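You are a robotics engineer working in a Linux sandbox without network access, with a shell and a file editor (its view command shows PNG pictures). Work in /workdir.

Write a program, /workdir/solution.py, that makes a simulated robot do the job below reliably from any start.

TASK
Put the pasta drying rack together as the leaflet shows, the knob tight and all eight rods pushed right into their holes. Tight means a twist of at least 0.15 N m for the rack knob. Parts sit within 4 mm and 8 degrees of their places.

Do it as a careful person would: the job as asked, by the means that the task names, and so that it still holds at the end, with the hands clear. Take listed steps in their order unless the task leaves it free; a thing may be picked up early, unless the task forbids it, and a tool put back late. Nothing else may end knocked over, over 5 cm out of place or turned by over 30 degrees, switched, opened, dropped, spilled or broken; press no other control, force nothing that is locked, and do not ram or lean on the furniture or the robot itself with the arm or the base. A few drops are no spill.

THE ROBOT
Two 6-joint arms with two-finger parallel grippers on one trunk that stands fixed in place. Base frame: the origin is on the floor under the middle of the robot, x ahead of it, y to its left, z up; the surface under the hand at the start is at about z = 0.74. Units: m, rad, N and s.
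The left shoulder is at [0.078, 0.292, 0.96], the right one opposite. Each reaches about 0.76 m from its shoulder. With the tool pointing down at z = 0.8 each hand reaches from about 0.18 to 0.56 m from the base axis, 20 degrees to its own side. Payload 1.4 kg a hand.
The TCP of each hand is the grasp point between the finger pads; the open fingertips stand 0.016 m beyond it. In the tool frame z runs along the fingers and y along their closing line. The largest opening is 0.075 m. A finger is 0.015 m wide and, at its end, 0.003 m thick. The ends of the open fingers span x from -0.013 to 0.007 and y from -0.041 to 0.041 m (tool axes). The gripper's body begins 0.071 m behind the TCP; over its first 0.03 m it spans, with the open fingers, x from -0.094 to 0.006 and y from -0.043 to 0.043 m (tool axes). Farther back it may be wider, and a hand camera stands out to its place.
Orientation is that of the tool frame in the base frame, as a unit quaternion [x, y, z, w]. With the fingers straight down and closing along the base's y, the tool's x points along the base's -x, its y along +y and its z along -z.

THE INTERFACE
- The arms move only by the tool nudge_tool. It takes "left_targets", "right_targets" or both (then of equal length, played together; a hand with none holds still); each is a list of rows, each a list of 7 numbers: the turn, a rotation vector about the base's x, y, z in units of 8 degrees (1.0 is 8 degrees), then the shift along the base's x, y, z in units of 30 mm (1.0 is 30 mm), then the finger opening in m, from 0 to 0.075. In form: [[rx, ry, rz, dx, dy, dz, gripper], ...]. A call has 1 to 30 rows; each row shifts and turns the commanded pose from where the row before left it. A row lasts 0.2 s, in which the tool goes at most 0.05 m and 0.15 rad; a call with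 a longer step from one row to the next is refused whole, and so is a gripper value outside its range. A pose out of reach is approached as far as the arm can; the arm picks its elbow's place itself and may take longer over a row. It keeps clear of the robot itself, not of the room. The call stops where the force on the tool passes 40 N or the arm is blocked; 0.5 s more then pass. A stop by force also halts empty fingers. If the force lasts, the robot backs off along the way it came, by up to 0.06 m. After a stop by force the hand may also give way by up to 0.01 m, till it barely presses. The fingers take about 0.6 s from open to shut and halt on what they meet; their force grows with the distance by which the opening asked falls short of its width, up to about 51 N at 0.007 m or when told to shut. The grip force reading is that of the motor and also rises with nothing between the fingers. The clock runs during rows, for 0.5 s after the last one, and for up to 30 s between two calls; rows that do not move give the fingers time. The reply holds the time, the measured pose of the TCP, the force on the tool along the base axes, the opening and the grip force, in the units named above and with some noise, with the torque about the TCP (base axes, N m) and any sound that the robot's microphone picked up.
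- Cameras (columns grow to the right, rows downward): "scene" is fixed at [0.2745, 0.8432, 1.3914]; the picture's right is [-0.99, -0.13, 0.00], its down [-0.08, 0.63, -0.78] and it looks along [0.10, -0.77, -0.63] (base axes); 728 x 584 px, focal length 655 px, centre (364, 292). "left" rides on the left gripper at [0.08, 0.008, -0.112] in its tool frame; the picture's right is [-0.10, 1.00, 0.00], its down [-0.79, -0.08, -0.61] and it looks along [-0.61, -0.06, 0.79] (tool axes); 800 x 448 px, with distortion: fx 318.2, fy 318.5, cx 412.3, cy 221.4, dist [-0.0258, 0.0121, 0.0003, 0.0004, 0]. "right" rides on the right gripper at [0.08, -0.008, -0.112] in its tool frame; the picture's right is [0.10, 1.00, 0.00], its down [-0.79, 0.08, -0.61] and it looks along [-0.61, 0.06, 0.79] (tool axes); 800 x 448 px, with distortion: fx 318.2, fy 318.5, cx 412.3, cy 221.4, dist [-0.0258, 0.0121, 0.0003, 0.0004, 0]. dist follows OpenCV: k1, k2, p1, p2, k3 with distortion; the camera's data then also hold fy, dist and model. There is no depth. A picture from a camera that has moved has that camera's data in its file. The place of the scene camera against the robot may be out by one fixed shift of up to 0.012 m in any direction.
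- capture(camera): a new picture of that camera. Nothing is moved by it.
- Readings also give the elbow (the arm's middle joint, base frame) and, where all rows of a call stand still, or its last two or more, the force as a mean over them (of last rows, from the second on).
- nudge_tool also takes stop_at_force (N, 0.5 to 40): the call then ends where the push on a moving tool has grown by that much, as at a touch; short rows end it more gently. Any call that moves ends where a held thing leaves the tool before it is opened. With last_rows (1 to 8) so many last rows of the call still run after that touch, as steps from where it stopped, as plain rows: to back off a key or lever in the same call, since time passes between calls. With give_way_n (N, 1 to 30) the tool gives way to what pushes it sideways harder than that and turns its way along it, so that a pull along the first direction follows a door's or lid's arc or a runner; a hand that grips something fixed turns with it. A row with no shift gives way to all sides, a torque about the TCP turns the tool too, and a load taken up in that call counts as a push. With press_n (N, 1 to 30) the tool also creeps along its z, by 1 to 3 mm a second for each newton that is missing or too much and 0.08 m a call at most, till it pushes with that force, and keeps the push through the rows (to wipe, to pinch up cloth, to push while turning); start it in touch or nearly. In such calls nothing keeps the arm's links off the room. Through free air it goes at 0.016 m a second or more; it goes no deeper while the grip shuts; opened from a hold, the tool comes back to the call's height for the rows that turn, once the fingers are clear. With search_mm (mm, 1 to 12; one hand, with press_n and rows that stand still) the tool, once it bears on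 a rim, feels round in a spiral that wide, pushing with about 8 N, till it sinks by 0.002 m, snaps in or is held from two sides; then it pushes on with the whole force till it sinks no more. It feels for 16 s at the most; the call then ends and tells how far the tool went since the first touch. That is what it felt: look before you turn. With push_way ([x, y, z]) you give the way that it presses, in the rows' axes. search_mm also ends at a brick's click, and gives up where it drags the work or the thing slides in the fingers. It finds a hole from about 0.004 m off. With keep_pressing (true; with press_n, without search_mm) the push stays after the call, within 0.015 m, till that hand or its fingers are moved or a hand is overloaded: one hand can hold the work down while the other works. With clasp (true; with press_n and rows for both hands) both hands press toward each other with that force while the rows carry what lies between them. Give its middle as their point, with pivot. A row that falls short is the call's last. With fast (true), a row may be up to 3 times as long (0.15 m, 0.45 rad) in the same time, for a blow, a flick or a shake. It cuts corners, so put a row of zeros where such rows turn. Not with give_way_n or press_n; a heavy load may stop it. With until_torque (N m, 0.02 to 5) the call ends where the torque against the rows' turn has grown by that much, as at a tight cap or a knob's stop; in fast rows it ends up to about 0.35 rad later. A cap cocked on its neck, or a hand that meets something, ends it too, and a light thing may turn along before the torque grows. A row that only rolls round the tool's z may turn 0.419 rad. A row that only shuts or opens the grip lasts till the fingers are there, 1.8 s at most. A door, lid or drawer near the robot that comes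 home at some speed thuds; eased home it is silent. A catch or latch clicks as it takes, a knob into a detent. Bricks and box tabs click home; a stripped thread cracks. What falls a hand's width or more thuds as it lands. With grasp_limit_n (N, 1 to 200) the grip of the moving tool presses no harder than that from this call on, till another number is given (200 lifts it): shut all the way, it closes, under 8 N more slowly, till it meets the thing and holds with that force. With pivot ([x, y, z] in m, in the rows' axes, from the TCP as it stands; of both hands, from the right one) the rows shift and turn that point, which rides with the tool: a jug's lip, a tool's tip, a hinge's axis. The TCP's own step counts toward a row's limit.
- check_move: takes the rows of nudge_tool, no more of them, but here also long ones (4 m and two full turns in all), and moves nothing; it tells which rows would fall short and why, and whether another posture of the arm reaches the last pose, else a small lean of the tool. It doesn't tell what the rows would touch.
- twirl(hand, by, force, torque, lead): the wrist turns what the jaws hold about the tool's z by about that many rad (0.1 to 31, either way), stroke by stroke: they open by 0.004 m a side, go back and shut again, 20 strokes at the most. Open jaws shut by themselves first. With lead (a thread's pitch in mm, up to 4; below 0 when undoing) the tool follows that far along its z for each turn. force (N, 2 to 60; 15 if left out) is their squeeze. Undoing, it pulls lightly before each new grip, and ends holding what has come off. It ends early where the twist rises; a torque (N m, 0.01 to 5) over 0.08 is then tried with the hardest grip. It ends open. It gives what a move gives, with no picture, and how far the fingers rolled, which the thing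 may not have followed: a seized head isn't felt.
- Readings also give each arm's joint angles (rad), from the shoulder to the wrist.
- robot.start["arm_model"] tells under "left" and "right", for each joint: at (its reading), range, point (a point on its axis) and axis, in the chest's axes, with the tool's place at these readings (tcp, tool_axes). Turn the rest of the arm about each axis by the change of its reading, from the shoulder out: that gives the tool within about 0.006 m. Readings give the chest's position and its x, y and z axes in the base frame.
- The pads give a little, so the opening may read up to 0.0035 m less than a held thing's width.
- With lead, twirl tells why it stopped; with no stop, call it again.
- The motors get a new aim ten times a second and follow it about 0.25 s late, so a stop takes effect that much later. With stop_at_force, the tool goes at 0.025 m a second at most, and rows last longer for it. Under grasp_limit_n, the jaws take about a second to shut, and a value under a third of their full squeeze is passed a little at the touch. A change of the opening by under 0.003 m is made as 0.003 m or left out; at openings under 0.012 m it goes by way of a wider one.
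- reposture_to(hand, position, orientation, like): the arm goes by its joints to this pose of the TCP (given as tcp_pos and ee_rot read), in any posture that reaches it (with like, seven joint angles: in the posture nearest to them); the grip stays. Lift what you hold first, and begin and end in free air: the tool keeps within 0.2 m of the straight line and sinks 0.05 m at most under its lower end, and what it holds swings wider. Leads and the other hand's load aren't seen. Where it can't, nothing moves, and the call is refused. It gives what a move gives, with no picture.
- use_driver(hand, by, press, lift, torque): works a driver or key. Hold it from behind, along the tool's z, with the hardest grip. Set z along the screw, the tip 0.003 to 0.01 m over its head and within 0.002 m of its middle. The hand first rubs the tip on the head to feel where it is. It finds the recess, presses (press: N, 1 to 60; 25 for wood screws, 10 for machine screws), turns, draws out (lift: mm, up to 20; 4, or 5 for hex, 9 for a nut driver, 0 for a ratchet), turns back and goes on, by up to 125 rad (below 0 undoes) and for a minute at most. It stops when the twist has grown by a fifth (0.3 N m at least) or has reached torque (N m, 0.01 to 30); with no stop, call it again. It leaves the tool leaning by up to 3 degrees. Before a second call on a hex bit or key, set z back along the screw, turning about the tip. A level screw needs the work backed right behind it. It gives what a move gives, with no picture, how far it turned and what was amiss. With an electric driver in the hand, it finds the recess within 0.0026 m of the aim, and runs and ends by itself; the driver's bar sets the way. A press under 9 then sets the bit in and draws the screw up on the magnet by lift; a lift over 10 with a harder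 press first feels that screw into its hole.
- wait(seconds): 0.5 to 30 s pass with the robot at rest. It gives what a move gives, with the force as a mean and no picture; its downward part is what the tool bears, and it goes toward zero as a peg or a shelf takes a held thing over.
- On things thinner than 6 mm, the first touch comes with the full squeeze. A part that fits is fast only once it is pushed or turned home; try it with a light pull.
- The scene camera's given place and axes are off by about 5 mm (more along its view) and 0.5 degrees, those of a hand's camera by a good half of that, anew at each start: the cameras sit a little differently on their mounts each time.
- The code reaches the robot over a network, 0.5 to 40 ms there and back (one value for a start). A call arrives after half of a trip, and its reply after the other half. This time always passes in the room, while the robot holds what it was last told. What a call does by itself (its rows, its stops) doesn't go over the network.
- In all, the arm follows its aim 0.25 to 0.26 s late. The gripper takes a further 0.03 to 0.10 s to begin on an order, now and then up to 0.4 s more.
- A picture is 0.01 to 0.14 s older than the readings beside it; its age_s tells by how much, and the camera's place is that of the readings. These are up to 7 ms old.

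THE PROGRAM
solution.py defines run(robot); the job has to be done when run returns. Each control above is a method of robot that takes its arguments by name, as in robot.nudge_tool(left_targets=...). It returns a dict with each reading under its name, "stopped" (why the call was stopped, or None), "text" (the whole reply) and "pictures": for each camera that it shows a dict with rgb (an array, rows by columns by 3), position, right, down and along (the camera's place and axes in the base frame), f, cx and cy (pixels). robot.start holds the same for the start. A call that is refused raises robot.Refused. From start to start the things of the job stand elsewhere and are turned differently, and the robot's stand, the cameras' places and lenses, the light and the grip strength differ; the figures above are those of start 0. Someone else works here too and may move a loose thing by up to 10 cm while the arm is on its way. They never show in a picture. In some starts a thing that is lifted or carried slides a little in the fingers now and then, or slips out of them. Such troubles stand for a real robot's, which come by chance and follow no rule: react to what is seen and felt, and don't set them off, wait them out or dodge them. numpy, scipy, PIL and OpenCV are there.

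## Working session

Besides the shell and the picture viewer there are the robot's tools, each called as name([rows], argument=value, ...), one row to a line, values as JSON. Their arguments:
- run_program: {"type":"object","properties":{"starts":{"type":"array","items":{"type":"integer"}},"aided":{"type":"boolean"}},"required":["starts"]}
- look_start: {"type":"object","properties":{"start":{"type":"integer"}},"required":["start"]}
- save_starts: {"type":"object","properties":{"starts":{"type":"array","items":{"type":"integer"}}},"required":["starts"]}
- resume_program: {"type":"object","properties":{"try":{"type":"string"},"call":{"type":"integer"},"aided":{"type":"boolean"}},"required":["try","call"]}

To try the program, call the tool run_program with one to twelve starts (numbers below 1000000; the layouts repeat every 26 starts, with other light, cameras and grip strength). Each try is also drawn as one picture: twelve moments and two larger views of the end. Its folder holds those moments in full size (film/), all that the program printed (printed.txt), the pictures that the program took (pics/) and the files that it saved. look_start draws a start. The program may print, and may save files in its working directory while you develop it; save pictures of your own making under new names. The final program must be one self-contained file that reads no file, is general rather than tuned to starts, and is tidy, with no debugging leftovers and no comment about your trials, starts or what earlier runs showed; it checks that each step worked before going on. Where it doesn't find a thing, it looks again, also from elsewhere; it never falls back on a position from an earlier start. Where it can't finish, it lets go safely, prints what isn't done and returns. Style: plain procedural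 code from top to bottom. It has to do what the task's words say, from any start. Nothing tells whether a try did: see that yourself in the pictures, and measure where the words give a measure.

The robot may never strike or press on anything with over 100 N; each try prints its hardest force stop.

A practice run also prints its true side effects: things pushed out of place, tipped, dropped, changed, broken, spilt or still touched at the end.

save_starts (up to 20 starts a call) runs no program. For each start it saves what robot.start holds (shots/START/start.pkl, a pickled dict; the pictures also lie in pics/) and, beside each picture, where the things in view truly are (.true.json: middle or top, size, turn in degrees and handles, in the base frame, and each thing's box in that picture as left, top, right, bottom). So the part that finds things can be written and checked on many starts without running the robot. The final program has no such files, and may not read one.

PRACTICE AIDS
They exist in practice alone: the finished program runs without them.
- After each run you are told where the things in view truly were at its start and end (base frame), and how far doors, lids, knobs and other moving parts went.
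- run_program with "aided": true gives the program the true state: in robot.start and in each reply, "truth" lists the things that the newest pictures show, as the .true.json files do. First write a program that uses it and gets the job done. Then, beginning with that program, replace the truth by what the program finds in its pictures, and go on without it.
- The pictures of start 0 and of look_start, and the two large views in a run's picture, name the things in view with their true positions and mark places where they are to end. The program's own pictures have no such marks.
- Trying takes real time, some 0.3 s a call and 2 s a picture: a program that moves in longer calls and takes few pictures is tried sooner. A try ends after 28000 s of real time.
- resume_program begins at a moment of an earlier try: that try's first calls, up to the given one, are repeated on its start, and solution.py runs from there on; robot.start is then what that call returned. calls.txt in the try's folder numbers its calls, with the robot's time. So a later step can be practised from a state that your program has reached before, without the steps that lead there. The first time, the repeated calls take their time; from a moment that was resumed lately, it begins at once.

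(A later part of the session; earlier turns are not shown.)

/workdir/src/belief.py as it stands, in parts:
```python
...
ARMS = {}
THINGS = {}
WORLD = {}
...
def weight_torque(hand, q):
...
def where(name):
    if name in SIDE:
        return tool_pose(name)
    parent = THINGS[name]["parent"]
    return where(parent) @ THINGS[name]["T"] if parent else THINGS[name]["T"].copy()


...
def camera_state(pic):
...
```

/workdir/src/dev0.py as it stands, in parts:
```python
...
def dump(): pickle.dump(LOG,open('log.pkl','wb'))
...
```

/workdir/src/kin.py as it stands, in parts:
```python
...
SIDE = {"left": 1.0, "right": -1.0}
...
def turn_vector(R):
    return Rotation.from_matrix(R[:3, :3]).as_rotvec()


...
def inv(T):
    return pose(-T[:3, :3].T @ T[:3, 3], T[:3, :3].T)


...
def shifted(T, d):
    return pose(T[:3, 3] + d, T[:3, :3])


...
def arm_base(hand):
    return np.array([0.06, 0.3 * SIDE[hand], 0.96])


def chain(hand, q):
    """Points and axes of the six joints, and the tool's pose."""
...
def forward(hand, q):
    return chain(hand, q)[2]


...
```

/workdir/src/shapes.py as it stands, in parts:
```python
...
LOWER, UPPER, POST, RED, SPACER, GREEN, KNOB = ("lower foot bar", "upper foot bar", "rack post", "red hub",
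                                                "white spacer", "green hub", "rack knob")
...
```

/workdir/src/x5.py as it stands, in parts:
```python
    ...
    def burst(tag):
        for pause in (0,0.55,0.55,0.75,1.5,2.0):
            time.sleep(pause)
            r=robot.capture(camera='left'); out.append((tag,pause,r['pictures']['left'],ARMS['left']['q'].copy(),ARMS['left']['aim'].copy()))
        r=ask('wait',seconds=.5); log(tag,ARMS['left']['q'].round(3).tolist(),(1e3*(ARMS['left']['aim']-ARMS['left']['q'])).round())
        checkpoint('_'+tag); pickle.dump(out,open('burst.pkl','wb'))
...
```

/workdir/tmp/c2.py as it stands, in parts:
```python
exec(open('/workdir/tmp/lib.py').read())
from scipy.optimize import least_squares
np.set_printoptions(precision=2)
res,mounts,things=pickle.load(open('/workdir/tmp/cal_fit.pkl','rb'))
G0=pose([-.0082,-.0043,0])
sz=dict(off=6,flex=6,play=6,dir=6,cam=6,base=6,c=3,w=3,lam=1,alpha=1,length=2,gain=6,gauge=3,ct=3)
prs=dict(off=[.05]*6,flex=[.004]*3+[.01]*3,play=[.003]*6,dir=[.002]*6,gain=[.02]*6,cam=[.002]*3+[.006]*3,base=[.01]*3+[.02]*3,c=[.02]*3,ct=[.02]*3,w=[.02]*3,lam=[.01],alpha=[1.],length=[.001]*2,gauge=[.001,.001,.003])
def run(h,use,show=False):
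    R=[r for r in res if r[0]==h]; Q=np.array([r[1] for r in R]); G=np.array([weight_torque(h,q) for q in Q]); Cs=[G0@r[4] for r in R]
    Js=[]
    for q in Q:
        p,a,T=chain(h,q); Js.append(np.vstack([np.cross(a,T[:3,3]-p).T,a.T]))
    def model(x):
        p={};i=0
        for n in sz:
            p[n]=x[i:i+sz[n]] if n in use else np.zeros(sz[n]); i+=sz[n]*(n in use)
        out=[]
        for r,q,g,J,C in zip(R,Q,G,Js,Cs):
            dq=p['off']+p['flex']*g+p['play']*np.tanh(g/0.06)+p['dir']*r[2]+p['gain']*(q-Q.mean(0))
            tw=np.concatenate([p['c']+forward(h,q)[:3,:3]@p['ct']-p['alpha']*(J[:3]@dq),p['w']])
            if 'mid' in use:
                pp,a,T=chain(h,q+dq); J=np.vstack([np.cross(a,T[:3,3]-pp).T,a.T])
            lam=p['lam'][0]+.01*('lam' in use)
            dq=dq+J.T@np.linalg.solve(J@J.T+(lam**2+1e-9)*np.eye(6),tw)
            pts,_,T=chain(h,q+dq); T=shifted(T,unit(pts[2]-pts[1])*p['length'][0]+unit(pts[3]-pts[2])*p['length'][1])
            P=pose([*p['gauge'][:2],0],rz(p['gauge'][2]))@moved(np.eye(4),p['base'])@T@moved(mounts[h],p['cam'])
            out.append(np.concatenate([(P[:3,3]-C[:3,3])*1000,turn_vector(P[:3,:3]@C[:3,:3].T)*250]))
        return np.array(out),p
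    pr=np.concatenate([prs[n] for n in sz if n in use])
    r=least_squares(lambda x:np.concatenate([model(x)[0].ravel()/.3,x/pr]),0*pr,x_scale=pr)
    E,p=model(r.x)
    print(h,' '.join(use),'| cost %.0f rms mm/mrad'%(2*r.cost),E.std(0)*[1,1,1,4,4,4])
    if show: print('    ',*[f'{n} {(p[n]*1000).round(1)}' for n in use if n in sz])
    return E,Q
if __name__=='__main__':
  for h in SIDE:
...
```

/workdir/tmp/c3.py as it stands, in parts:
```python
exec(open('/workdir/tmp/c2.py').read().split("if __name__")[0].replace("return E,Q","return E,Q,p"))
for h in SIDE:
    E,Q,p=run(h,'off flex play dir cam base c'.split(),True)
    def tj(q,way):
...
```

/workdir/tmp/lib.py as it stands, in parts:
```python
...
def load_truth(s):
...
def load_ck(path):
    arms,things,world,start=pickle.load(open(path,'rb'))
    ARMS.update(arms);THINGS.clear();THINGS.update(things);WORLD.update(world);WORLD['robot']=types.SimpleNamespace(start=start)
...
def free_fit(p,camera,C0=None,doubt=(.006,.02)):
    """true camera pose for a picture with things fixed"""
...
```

```bash
cd /workdir; cat > tmp/c4.py <<'E'
exec(open('/workdir/tmp/c2.py').read().split("if __name__")[0].replace("return E,Q","return E,Q,p"))
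for h in SIDE:
    E,Q,p=run(h,'off flex play dir cam base c'.split())
    def jac(q):
        pp,a,T=chain(h,q); return np.vstack([np.cross(a,T[:3,3]-pp).T,a.T])
    def tj(q): return q+p['off']+p['flex']*weight_torque(h,q)+np.linalg.solve(jac(q),np.concatenate([p['c'],[0,0,0]]))
    R=[r for r in res if r[0]==h]
    for mode in('read','cart'):
      for use in ((1,0,0),(1,1,0),(1,1,1),(0,1,1),(0,0,1)):
        A=[];b=[];prev=None
        for r in R:
            q,way,aim=r[1:4]; t=tj(q) if mode=='cart' else q
            F,B=forward(h,q),forward(h,aim); tw=np.concatenate([B[:3,3]-F[:3,3],turn_vector(B[:3,:3]@F[:3,:3].T)])
            Ji=np.linalg.inv(jac(t))
            if prev is not None:
                A.append(np.hstack([np.diag(np.tanh((t-prev)/.01)),use[0]*np.eye(6),use[1]*np.diag(weight_torque(h,t)),use[2]*Ji])); b.append(Ji@tw*1e3)
            prev=t
        A=np.vstack(A);b=np.concatenate(b); x=np.linalg.solve(A.T@A+.02*np.eye(24),A.T@b); e=(b-A@x).reshape(-1,6)
        print(' ',mode,use,'rms',e.std(0).round(1),'fric',x[:6].round(1),'droop',x[6:12].round(1),'g',x[12:18].round(1),'d',x[18:].round(1))
    print(np.column_stack([e.round(0),Q[1:,2]])[::2])
E
OMP_NUM_THREADS=1 python3 tmp/c4.py
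```

```text
left off flex play dir cam base c | cost 191 rms mm/mrad [0.25 0.26 0.23 1.08 1.02 0.78]
  read (1, 0, 0) rms [1.4 3.9 7.4 6.1 2.3 2.7] fric [ 3.5 11.3  5.4  3.9  7.   4.1] droop [ 2.5 -4.1  2.9 -1.6  0.4  2.1] g [0. 0. 0. 0. 0. 0.] d [0. 0. 0. 0. 0. 0.]
  read (1, 1, 0) rms [1.4 3.8 6.9 5.7 2.3 2.7] fric [ 3.5 11.7  3.9  3.9  7.   4.1] droop [ 2.5 -0.3 36.1 -2.8  0.4  2.1] g [ 0.  -0.5 -7.6  7.  -0.2  0. ] d [0. 0. 0. 0. 0. 0.]
  read (1, 1, 1) rms [1.4 3.7 5.4 5.2 2.4 2.6] fric [ 3.5 11.3  5.3  3.5  7.   4.1] droop [ 0.9  1.8 26.3  2.2 -3.5  1.6] g [ 0.  -0.2 -5.8  7.2  8.2  0. ] d [ 0.8 -0.5  1.2 -0.5 -8.  -0.6]
  read (0, 1, 1) rms [1.4 3.8 5.6 5.4 2.3 2.6] fric [ 3.3 11.2  6.3  3.5  6.9  3.9] droop [0. 0. 0. 0. 0. 0.] g [ 0.   0.  -0.1  5.8  3.7  0. ] d [-0.4 -0.8  1.  -1.6 -3.2 -0.6]
  read (0, 0, 1) rms [1.4 3.8 5.6 5.6 2.3 2.6] fric [ 3.3 11.1  6.3  3.5  6.8  3.9] droop [0. 0. 0. 0. 0. 0.] g [0. 0. 0. 0. 0. 0.] d [-0.7 -0.6  0.8 -0.5 -2.1 -0.5]
  cart (1, 0, 0) rms [1.4 3.5 6.6 5.8 2.3 2.8] fric [ 3.6 11.7  5.   4.4  7.1  4.2] droop [ 2.6 -4.1  2.2 -1.4  0.5  2.2] g [0. 0. 0. 0. 0. 0.] d [0. 0. 0. 0. 0. 0.]
  cart (1, 1, 0) rms [1.4 3.4 5.8 5.4 2.3 2.8] fric [ 3.6 12.   3.4  4.4  7.1  4.2] droop [ 2.6 -1.5 36.8 -3.2  0.5  2.2] g [ 0.  -0.4 -7.9  7.  -0.3 -0. ] d [0. 0. 0. 0. 0. 0.]
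  cart (1, 1, 1) rms [1.3 3.4 5.1 4.9 2.3 2.7] fric [ 3.6 11.5  4.2  4.1  7.1  4.4] droop [ 1.5  0.6 29.5  0.3 -4.   2.3] g [ 0.  -0.2 -6.2  7.1  7.7 -0. ] d [ 1.1 -0.3  1.3  0.3 -7.9 -0.5]
  cart (0, 1, 1) rms [1.4 3.5 5.5 5.1 2.3 2.6] fric [ 3.4 11.5  5.3  3.9  7.   4.1] droop [0. 0. 0. 0. 0. 0.] g [ 0.  -0.1  0.   6.1  4.3 -0. ] d [-0.2 -0.9  1.  -1.9 -3.7 -0.5]
  cart (0, 0, 1) rms [1.4 3.6 5.4 5.4 2.4 2.6] fric [ 3.3 11.3  5.3  3.9  6.8  4.1] droop [0. 0. 0. 0. 0. 0.] g [0. 0. 0. 0. 0. 0.] d [-0.5 -0.6  1.  -0.7 -2.4 -0.3]
[[ -3.     8.     2.    -4.    -2.     0.     2.27]
 [  0.     3.    -3.     1.    -3.     2.     2.14]
 [  2.     7.    -1.    -1.     2.     1.     1.67]
 [  1.     5.    -3.    -2.    -2.     1.     1.4 ]
 [ -0.     6.    -9.     7.     1.    -3.     0.92]
 [  2.    -6.    15.   -13.     4.     3.     0.83]
 [ -0.    -1.     2.    -9.    -3.     4.     1.43]
 [  1.    -2.     3.    -1.     2.     1.     2.02]
 [ -1.    -1.     6.    -5.     1.     2.     1.68]
 [  1.     3.    -4.     2.     0.    -4.     1.46]
 [  0.    -3.    -0.    -2.    -1.     1.     1.15]
 [  1.     0.    -1.     4.     2.    -0.     2.04]
 [  1.     2.    -3.     5.     2.     5.     2.2 ]
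 [  1.    -6.    -0.     1.    -1.    -1.     2.01]
 [ -1.    -1.    -2.     8.    -5.     1.     1.83]
 [  1.    -0.     2.    -5.     0.    -2.     1.25]
 [ -0.    -2.     2.    -7.    -0.    -4.     1.58]
 [ -2.    -1.    -3.     8.    -3.    -5.     1.01]
 [ -1.    -1.    -3.    -2.    -5.    -0.     0.86]
 [  1.    -8.     5.   -10.    -0.    -3.     1.05]
 [ -0.     2.    -4.     5.    -4.     0.     0.91]
 [  1.     7.    -5.     3.     1.    -2.     0.83]]
right off flex play dir cam base c | cost 341 rms mm/mrad [0.32 0.47 0.34 1.25 0.88 1.04]
  read (1, 0, 0) rms [ 2.1 17.6 14.5  9.5  3.6  4.1] fric [ 4.2 13.8 12.9  3.7  6.1  5. ] droop [  1.3 -12.5 -27.5  36.1   1.6   3.2] g [0. 0. 0. 0. 0. 0.] d [0. 0. 0. 0. 0. 0.]
  read (1, 1, 0) rms [ 2.1 14.4 12.7  8.7  3.6  4.1] fric [ 4.2  9.8 11.1  5.   5.9  5. ] droop [  1.3 -48.4  34.6  31.6   1.6   3.2] g [  0.    4.8 -14.   10.2  -2.5  -0. ] d [0. 0. 0. 0. 0. 0.]
  read (1, 1, 1) rms [2.3 4.6 6.  6.  3.6 3.7] fric [ 4.3 11.   7.1  3.4  5.9  4.6] droop [-2.3 -7.7  0.8  1.1 -1.3  2.7] g [ 0.   0.5  0.  -2.7 -2.2 -0. ] d [-0.3  1.1  8.5 -2.4 -1.8  2.3]
  read (0, 1, 1) rms [2.2 4.8 6.3 6.2 3.5 3.6] fric [ 4.1 11.5  7.   3.3  6.   4.6] droop [0. 0. 0. 0. 0. 0.] g [ 0.  -0.2  0.3 -3.5 -1.8 -0. ] d [-0.2  0.7  9.2 -1.  -1.3  0.2]
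  read (0, 0, 1) rms [2.2 4.8 6.3 6.4 3.4 3.6] fric [ 4.1 11.4  7.4  3.7  6.   4.7] droop [0. 0. 0. 0. 0. 0.] g [0. 0. 0. 0. 0. 0.] d [-0.   0.7  9.5  0.2 -2.7  0.1]
  cart (1, 0, 0) rms [ 2.1 18.7 17.6 11.1  3.6  4.3] fric [ 4.2 15.3 16.4  2.9  6.1  5.1] droop [  1.3 -11.9 -28.7  36.6   1.5   3.3] g [0. 0. 0. 0. 0. 0.] d [0. 0. 0. 0. 0. 0.]
  cart (1, 1, 0) rms [ 2.1 14.6 15.7 10.9  3.5  4.3] fric [ 4.2 10.8 14.3  3.6  5.8  5.1] droop [  1.3 -54.3  39.5  34.2   1.6   3.3] g [  0.    5.5 -15.7   6.3  -2.7  -0. ] d [0. 0. 0. 0. 0. 0.]
  cart (1, 1, 1) rms [2.3 5.  6.6 6.4 3.6 3.9] fric [ 4.3 11.5  7.6  3.2  5.8  4.6] droop [-2.2 -7.6  1.6  0.3 -1.   2.9] g [ 0.   0.4  0.1 -3.  -3.4  0. ] d [-0.2  1.2  8.4 -2.5 -1.1  2.6]
  cart (0, 1, 1) rms [2.2 5.2 6.9 6.6 3.5 3.8] fric [ 4.2 12.1  7.6  3.   5.9  4.5] droop [0. 0. 0. 0. 0. 0.] g [ 0.  -0.4  0.5 -3.9 -2.8  0. ] d [-0.1  0.8  9.  -1.3 -1.   0.8]
  cart (0, 0, 1) rms [2.2 5.3 7.  6.9 3.3 3.8] fric [ 4.2 11.9  8.2  3.3  6.   4.6] droop [0. 0. 0. 0. 0. 0.] g [0. 0. 0. 0. 0. 0.] d [ 0.2  0.7  9.4  0.1 -2.4  0.2]
[[ -0.    -0.     2.    -7.     3.     2.     1.75]
 [ -2.    -4.     9.   -13.    -0.    -0.     2.13]
 [ -2.    -5.     2.     2.    -2.    -0.     1.99]
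 [ -1.    -0.     5.    -8.    -3.     2.     2.35]
 [ -2.    -5.     2.    -8.    -0.     2.     2.18]
 [  1.    -4.    -1.    -3.     4.     3.     2.52]
 [ -2.   -19.     1.    -7.    -3.     3.     2.8 ]
 [ -1.    -2.     3.    -1.     4.     6.     2.21]
 [ -4.    -2.    18.    -6.     2.    -1.     1.49]
 [  0.    -5.     7.    -6.     0.     1.     1.84]
 [ -1.    -6.     8.    -4.    -1.     3.     1.5 ]
 [  2.     0.    -2.     2.     2.     2.     1.8 ]
 [ -0.    -2.    -0.     3.     0.     1.     1.41]
 [  1.    -0.     2.     2.     3.     2.     1.11]
 [ -0.     1.     4.    -0.     1.     6.     0.83]
 [ -1.    -6.    19.   -11.    -0.     6.     0.72]
 [ -2.     2.     2.     5.    -2.    -0.     0.66]
 [ -0.     5.    -3.     4.    -6.     2.     0.59]
 [  0.   -11.    14.    -6.    -2.    -2.     0.8 ]
 [ -1.    -6.    -3.     3.    -2.    -3.     0.97]
 [ -1.    -1.    -0.     2.    -7.     1.     1.58]
 [ -5.    -1.     1.    -6.    -2.     0.     2.17]]
```

```bash
cd /workdir; cat > tmp/r1.py <<'E'
exec(open('/workdir/tmp/lib.py').read())
for s in range(26):
    st,TR=load_truth(s); row=[]
    for n in (LOWER,UPPER,POST,RED,SPACER,GREEN,KNOB):
        p=where(n)[:3,3]; r={h:np.linalg.norm((p-arm_base(h))[:2]) for h in SIDE}; h=min(r,key=r.get)
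        row.append('%s%3d%s'%(h[0],r[h]*1e3,'*' if r[h]>.66 else ' '))
    lf=[t for t in TR.values() if t['name']=='leaflet']
    print('%2d'%s,*row,[ (round(T[0,3],2),round(T[1,3],2)) for T in WORLD['rests']].__repr__().replace('np.float64',''),lf[0]['centre'][:2] if lf else None,lf[0]['yaw'] if lf else '', np.round(st['chest position'],3),np.round(st['left_tcp_pos'],2))
E
OMP_NUM_THREADS=1 python3 tmp/r1.py
```

```text
 0 l474  r356  l437  l564  r498  l359  r568  [((0.45), (0.41)), ((0.4), (-0.21))] None  [-0.   -0.    0.96] [0.28 0.18 1.03]
 1 l410  l379  l329  r281  r522  r512  r609  [((0.35), (0.4)), ((0.35), (-0.28))] None  [-0.   -0.    0.96] [0.32 0.23 0.96]
 2 l483  r311  l442  r552  r346  r578  r588  [((0.4), (0.38)), ((0.42), (-0.37))] None  [ 0.   -0.    0.96] [0.3  0.15 0.96]
 3 l512  r349  l508  r417  r638  r602  r481  [((0.45), (0.33)), ((0.49), (-0.44))] None  [ 0.   -0.    0.96] [0.29 0.17 0.99]
 4 r502  r414  l417  r435  r635  l631  r541  [((0.51), (0.33)), ((0.43), (-0.44))] None  [-0.    0.    0.96] [0.31 0.12 0.96]
 5 r467  r392  l469  l576  r543  r692* r496  [((0.56), (0.33)), ((0.43), (-0.43))] None  [ 0.   -0.    0.96] [0.31 0.13 0.96]
 6 l506  r443  l390  r613  r231  l640  r530  [((0.53), (0.37)), ((0.4), (-0.35))] None  [-0.   -0.    0.96] [0.23 0.49 1.02]
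 7 l582  l448  l349  r583  r385  r694* r579  [((0.42), (0.38)), ((0.5), (-0.31))] None  [0.   0.   0.96] [0.3  0.15 1.02]
 8 l600  l423  l447  r469  r489  r578  r575  [((0.47), (0.39)), ((0.43), (-0.34))] None  [ 0.   -0.    0.96] [0.3  0.15 0.96]
 9 r386  r502  l444  r335  r687* r572  r584  [((0.53), (0.27)), ((0.46), (-0.48))] None  [-0.   -0.    0.96] [0.32 0.11 0.96]
10 l528  l438  l478  l618  r288  r616  r639  [((0.53), (0.37)), ((0.48), (-0.25))] None  [-0.   -0.    0.96] [0.22 0.5  1.  ]
11 r462  r448  l490  r290  r319  r292  r606  [((0.5), (0.24)), ((0.49), (-0.45))] None  [0.   0.   0.96] [0.27 0.04 1.  ]
12 r459  r613  l385  l388  r277  r330  r552  [((0.4), (0.28)), ((0.38), (-0.44))] None  [ 0.   -0.    0.96] [0.26 0.09 1.01]
13 l571  l449  l516  r460  l683* r664* l683* [((0.52), (0.45)), ((0.49), (-0.28))] None  [ 0.   -0.    0.96] [0.23 0.5  0.99]
14 r581  r378  l360  r451  r414  l375  r539  [((0.43), (0.38)), ((0.42), (-0.35))] None  [ 0.   -0.    0.96] [0.29 0.17 0.98]
15 l569  l423  l469  r563  l644  r537  r688* [((0.48), (0.45)), ((0.43), (-0.24))] None  [-0.    0.    0.96] [0.34 0.21 0.99]
16 l591  l504  l357  r323  r468  r594  r487  [((0.44), (0.38)), ((0.41), (-0.36))] None  [0.   0.   0.96] [0.34 0.21 0.96]
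17 r413  r323  l440  r275  r535  r436  r505  [((0.49), (0.29)), ((0.42), (-0.44))] None  [0.   0.   0.96] [0.29 0.43 0.96]
18 r437  r378  l444  r306  l591  r542  r621  [((0.4), (0.27)), ((0.39), (-0.44))] None  [-0.    0.    0.96] [0.26 0.08 1.01]
19 r531  r414  l545  r558  r726* r685* r620  [((0.48), (0.27)), ((0.5), (-0.46))] None  [ 0.   -0.    0.96] [0.32 0.09 0.97]
20 r668* l491  l427  r362  r274  r508  r636  [((0.48), (0.35)), ((0.49), (-0.31))] None  [0.   0.   0.96] [0.29 0.16 1.03]
21 l575  l456  l406  r314  l637  r676* r626  [((0.53), (0.4)), ((0.52), (-0.29))] None  [ 0.   -0.    0.96] [0.34 0.2  0.96]
22 r366  r265  l421  r424  r524  r325  r508  [((0.43), (0.28)), ((0.36), (-0.48))] None  [-0.    0.    0.96] [0.32 0.09 0.96]
23 r507  r347  l458  r469  r589  r369  r561  [((0.38), (0.31)), ((0.42), (-0.41))] None  [0.   0.   0.96] [0.35 0.18 0.96]
24 r518  r415  l501  r641  l482  r634  r619  [((0.53), (0.31)), ((0.46), (-0.32))] None  [-0.    0.    0.96] [0.27 0.45 1.  ]
25 l436  l334  l376  r319  r513  l563  r512  [((0.41), (0.48)), ((0.42), (-0.23))] None  [ 0.   -0.    0.96] [0.33 0.3  0.96]
```

```bash
cd /workdir; cat > tmp/c5.py <<'E'
exec(open('/workdir/tmp/lib.py').read())
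res,mounts,things=pickle.load(open('/workdir/tmp/cal_fit.pkl','rb'))
def setup(ck):
    load_ck(ck)
    for n,T in things.items(): THINGS[n]={'T':T,'parent':None}
setup('/workdir/runs/012_start0/ck/126_m.pkl')
p=json.load(open('/workdir/runs/012_start0/pics/154_left.json')); p['rgb']=cv2.imread('/workdir/runs/012_start0/pics/154_left.png')[...,::-1].copy()
B=camera_state({'camera':'left'})[0]
C,sc=free_fit(p,'left',shifted(B,[-.008,.002,0])); print(sc,(C-B)[:3,3]); res.append(('left',ARMS['left']['q'],ARMS['left']['way'],None,C))
setup('/workdir/runs/016_start0/ck/131_up50.pkl')
out=pickle.load(open('/workdir/runs/016_start0/burst.pkl','rb'))
B=camera_state({'camera':'left'})[0]
C,sc=free_fit(out[-1][2],'left',shifted(B,[-.02,.005,-.002])); print(sc,(C-B)[:3,3]); res.append(('left',ARMS['left']['q'],ARMS['left']['way'],None,C))
pickle.dump((res,mounts,things),open('/workdir/tmp/cal_fit2.pkl','wb'))
E
OMP_NUM_THREADS=1 python3 tmp/c5.py
sed -e 's/cal_fit.pkl/cal_fit2.pkl/' -e 's/@moved(np.eye(4),p\[.base.\])@T/@moved(pose(arm_base(h)),p["base"])@pose(-arm_base(h))@T/' -e 's/base=\[.01\]\*3+\[.02\]\*3/base=[.002]*3+[.02,.02,.005]/' tmp/c2.py | python3 -c "
import sys
s=sys.stdin.read().split('if __name__')[0]
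s=s.replace('''            lam=p['lam']''','''            if 'true' in use:
                t=q+dq+np.linalg.solve(J,tw)*.5
                for _ in range(12):
                    pp,a,T=chain(h,t); J=np.vstack([np.cross(a,T[:3,3]-pp).T,a.T]); t=.5*t+.5*(q+dq+np.linalg.solve(J,tw))
            lam=p['lam']''')
s+='''
for h in SIDE:
  for use in ('base c','base c lam','base c lam mid','base c true','base c lam length'):
    E,Q=run(h,('off flex play dir cam '+use).split(),True)
    if h=='left': print(E[-2:])
'''
open('tmp/c6.py','w').write(s)"
OMP_NUM_THREADS=1 python3 tmp/c6.py
```

```text
{'rack knob': 0.9765141728746777, 'red hub': 0.8693461582900539, 'white spacer': 0.704380847906098, 'rack post': 0.7819889830072716, 'lower foot bar': 0.9323553212254421, 'upper foot bar': 0.8995722187605745} [-0.008  0.002 -0.001]
{'rack knob': 0.9302823248614833, 'green hub': 0.5057648316647135, 'red hub': 0.9384612443680356, 'white spacer': 0.9043249536648791, 'rack post': 0.5969425335335811, 'lower foot bar': 0.9903708680300415, 'upper foot bar': 0.9305897326806738} [-0.019  0.005 -0.002]
Still running in the background as job /tmp/bash_jobs.1000/52a34b110b2d (pid 3176).
```

```bash
cat /tmp/bash_jobs.1000/52a34b110b2d/stdout; kill -- -$(cat /tmp/bash_jobs.1000/52a34b110b2d/pid)
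```

```text
{'rack knob': 0.9765141728746777, 'red hub': 0.8693461582900539, 'white spacer': 0.704380847906098, 'rack post': 0.7819889830072716, 'lower foot bar': 0.9323553212254421, 'upper foot bar': 0.8995722187605745} [-0.008  0.002 -0.001]
{'rack knob': 0.9302823248614833, 'green hub': 0.5057648316647135, 'red hub': 0.9384612443680356, 'white spacer': 0.9043249536648791, 'rack post': 0.5969425335335811, 'lower foot bar': 0.9903708680300415, 'upper foot bar': 0.9305897326806738} [-0.019  0.005 -0.002]
```

```bash
cd /workdir; sed -i "s/'base c true','base c lam length'//; s/for h in SIDE:/for h in ['left']:/; s/x_scale=pr)/x_scale=pr,max_nfev=12)/" tmp/c6.py; OMP_NUM_THREADS=1 timeout 200 python3 -u tmp/c6.py
```

```text
left off flex play dir cam base c | cost 334 rms mm/mrad [0.42 0.32 0.32 1.1  1.17 0.79]
     off [ -4.4   6.9  -8.3 -79.5 -20.8  14.9] flex [ 0.   0.6  1.8  5.6  4.1 -0. ] play [ 0.   0.  -0.   0.8  1.9 -0. ] dir [-2.8 -0.2 -0.1 -0.2 -0.7 -0.6] cam [-2.3  0.2  3.6 -4.9  4.9  6.9] base [ -8.3  -1.3  -3.1   1.  -12.4   0. ] c [-11.7   4.9   6.1]
[[ 1.37 -0.49  0.78  0.4  -1.09  0.18]
 [-0.71 -0.59 -0.49  0.07 -0.01  0.12]]
left off flex play dir cam base c lam | cost 224 rms mm/mrad [0.26 0.26 0.27 1.1  1.17 0.78]
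     off [ -4.1   4.1  -0.8 -80.1 -20.7  15. ] flex [0.  0.8 0.6 7.2 4.1 0. ] play [-0.   0.  -0.   0.6  1.9  0. ] dir [-2.7 -0.2 -0.   0.  -0.6 -0.5] cam [-2.2  0.4  3.2 -4.4  5.1  6.9] base [ -2.4  -1.3   2.4   0.5 -13.6   0. ] c [-16.9   4.4   0.1] lam [-0.]
[[-0.36  0.02  0.93  0.43 -1.02  0.12]
 [ 0.04 -0.12 -0.13  0.15  0.19 -0.06]]
left off flex play dir cam base c lam mid | cost 231 rms mm/mrad [0.25 0.26 0.28 1.1  1.18 0.85]
     off [ -4.2   2.8  -2.1 -79.2 -21.9  15.1] flex [-0.   0.7  0.6  7.1  4.5 -0. ] play [ 0.   0.  -0.   0.6  1.9 -0. ] dir [-2.7 -0.2 -0.   0.  -0.6 -0.5] cam [-2.2  0.4  3.1 -4.5  5.2  6.9] base [ -2.9  -1.6   1.8   2.1 -11.8   0. ] c [-16.6   4.5   0.6] lam [-0.3]
[[-0.25  0.1   0.85  0.42 -1.01  0.15]
 [ 0.03 -0.1  -0.14  0.12  0.19 -0.04]]
```

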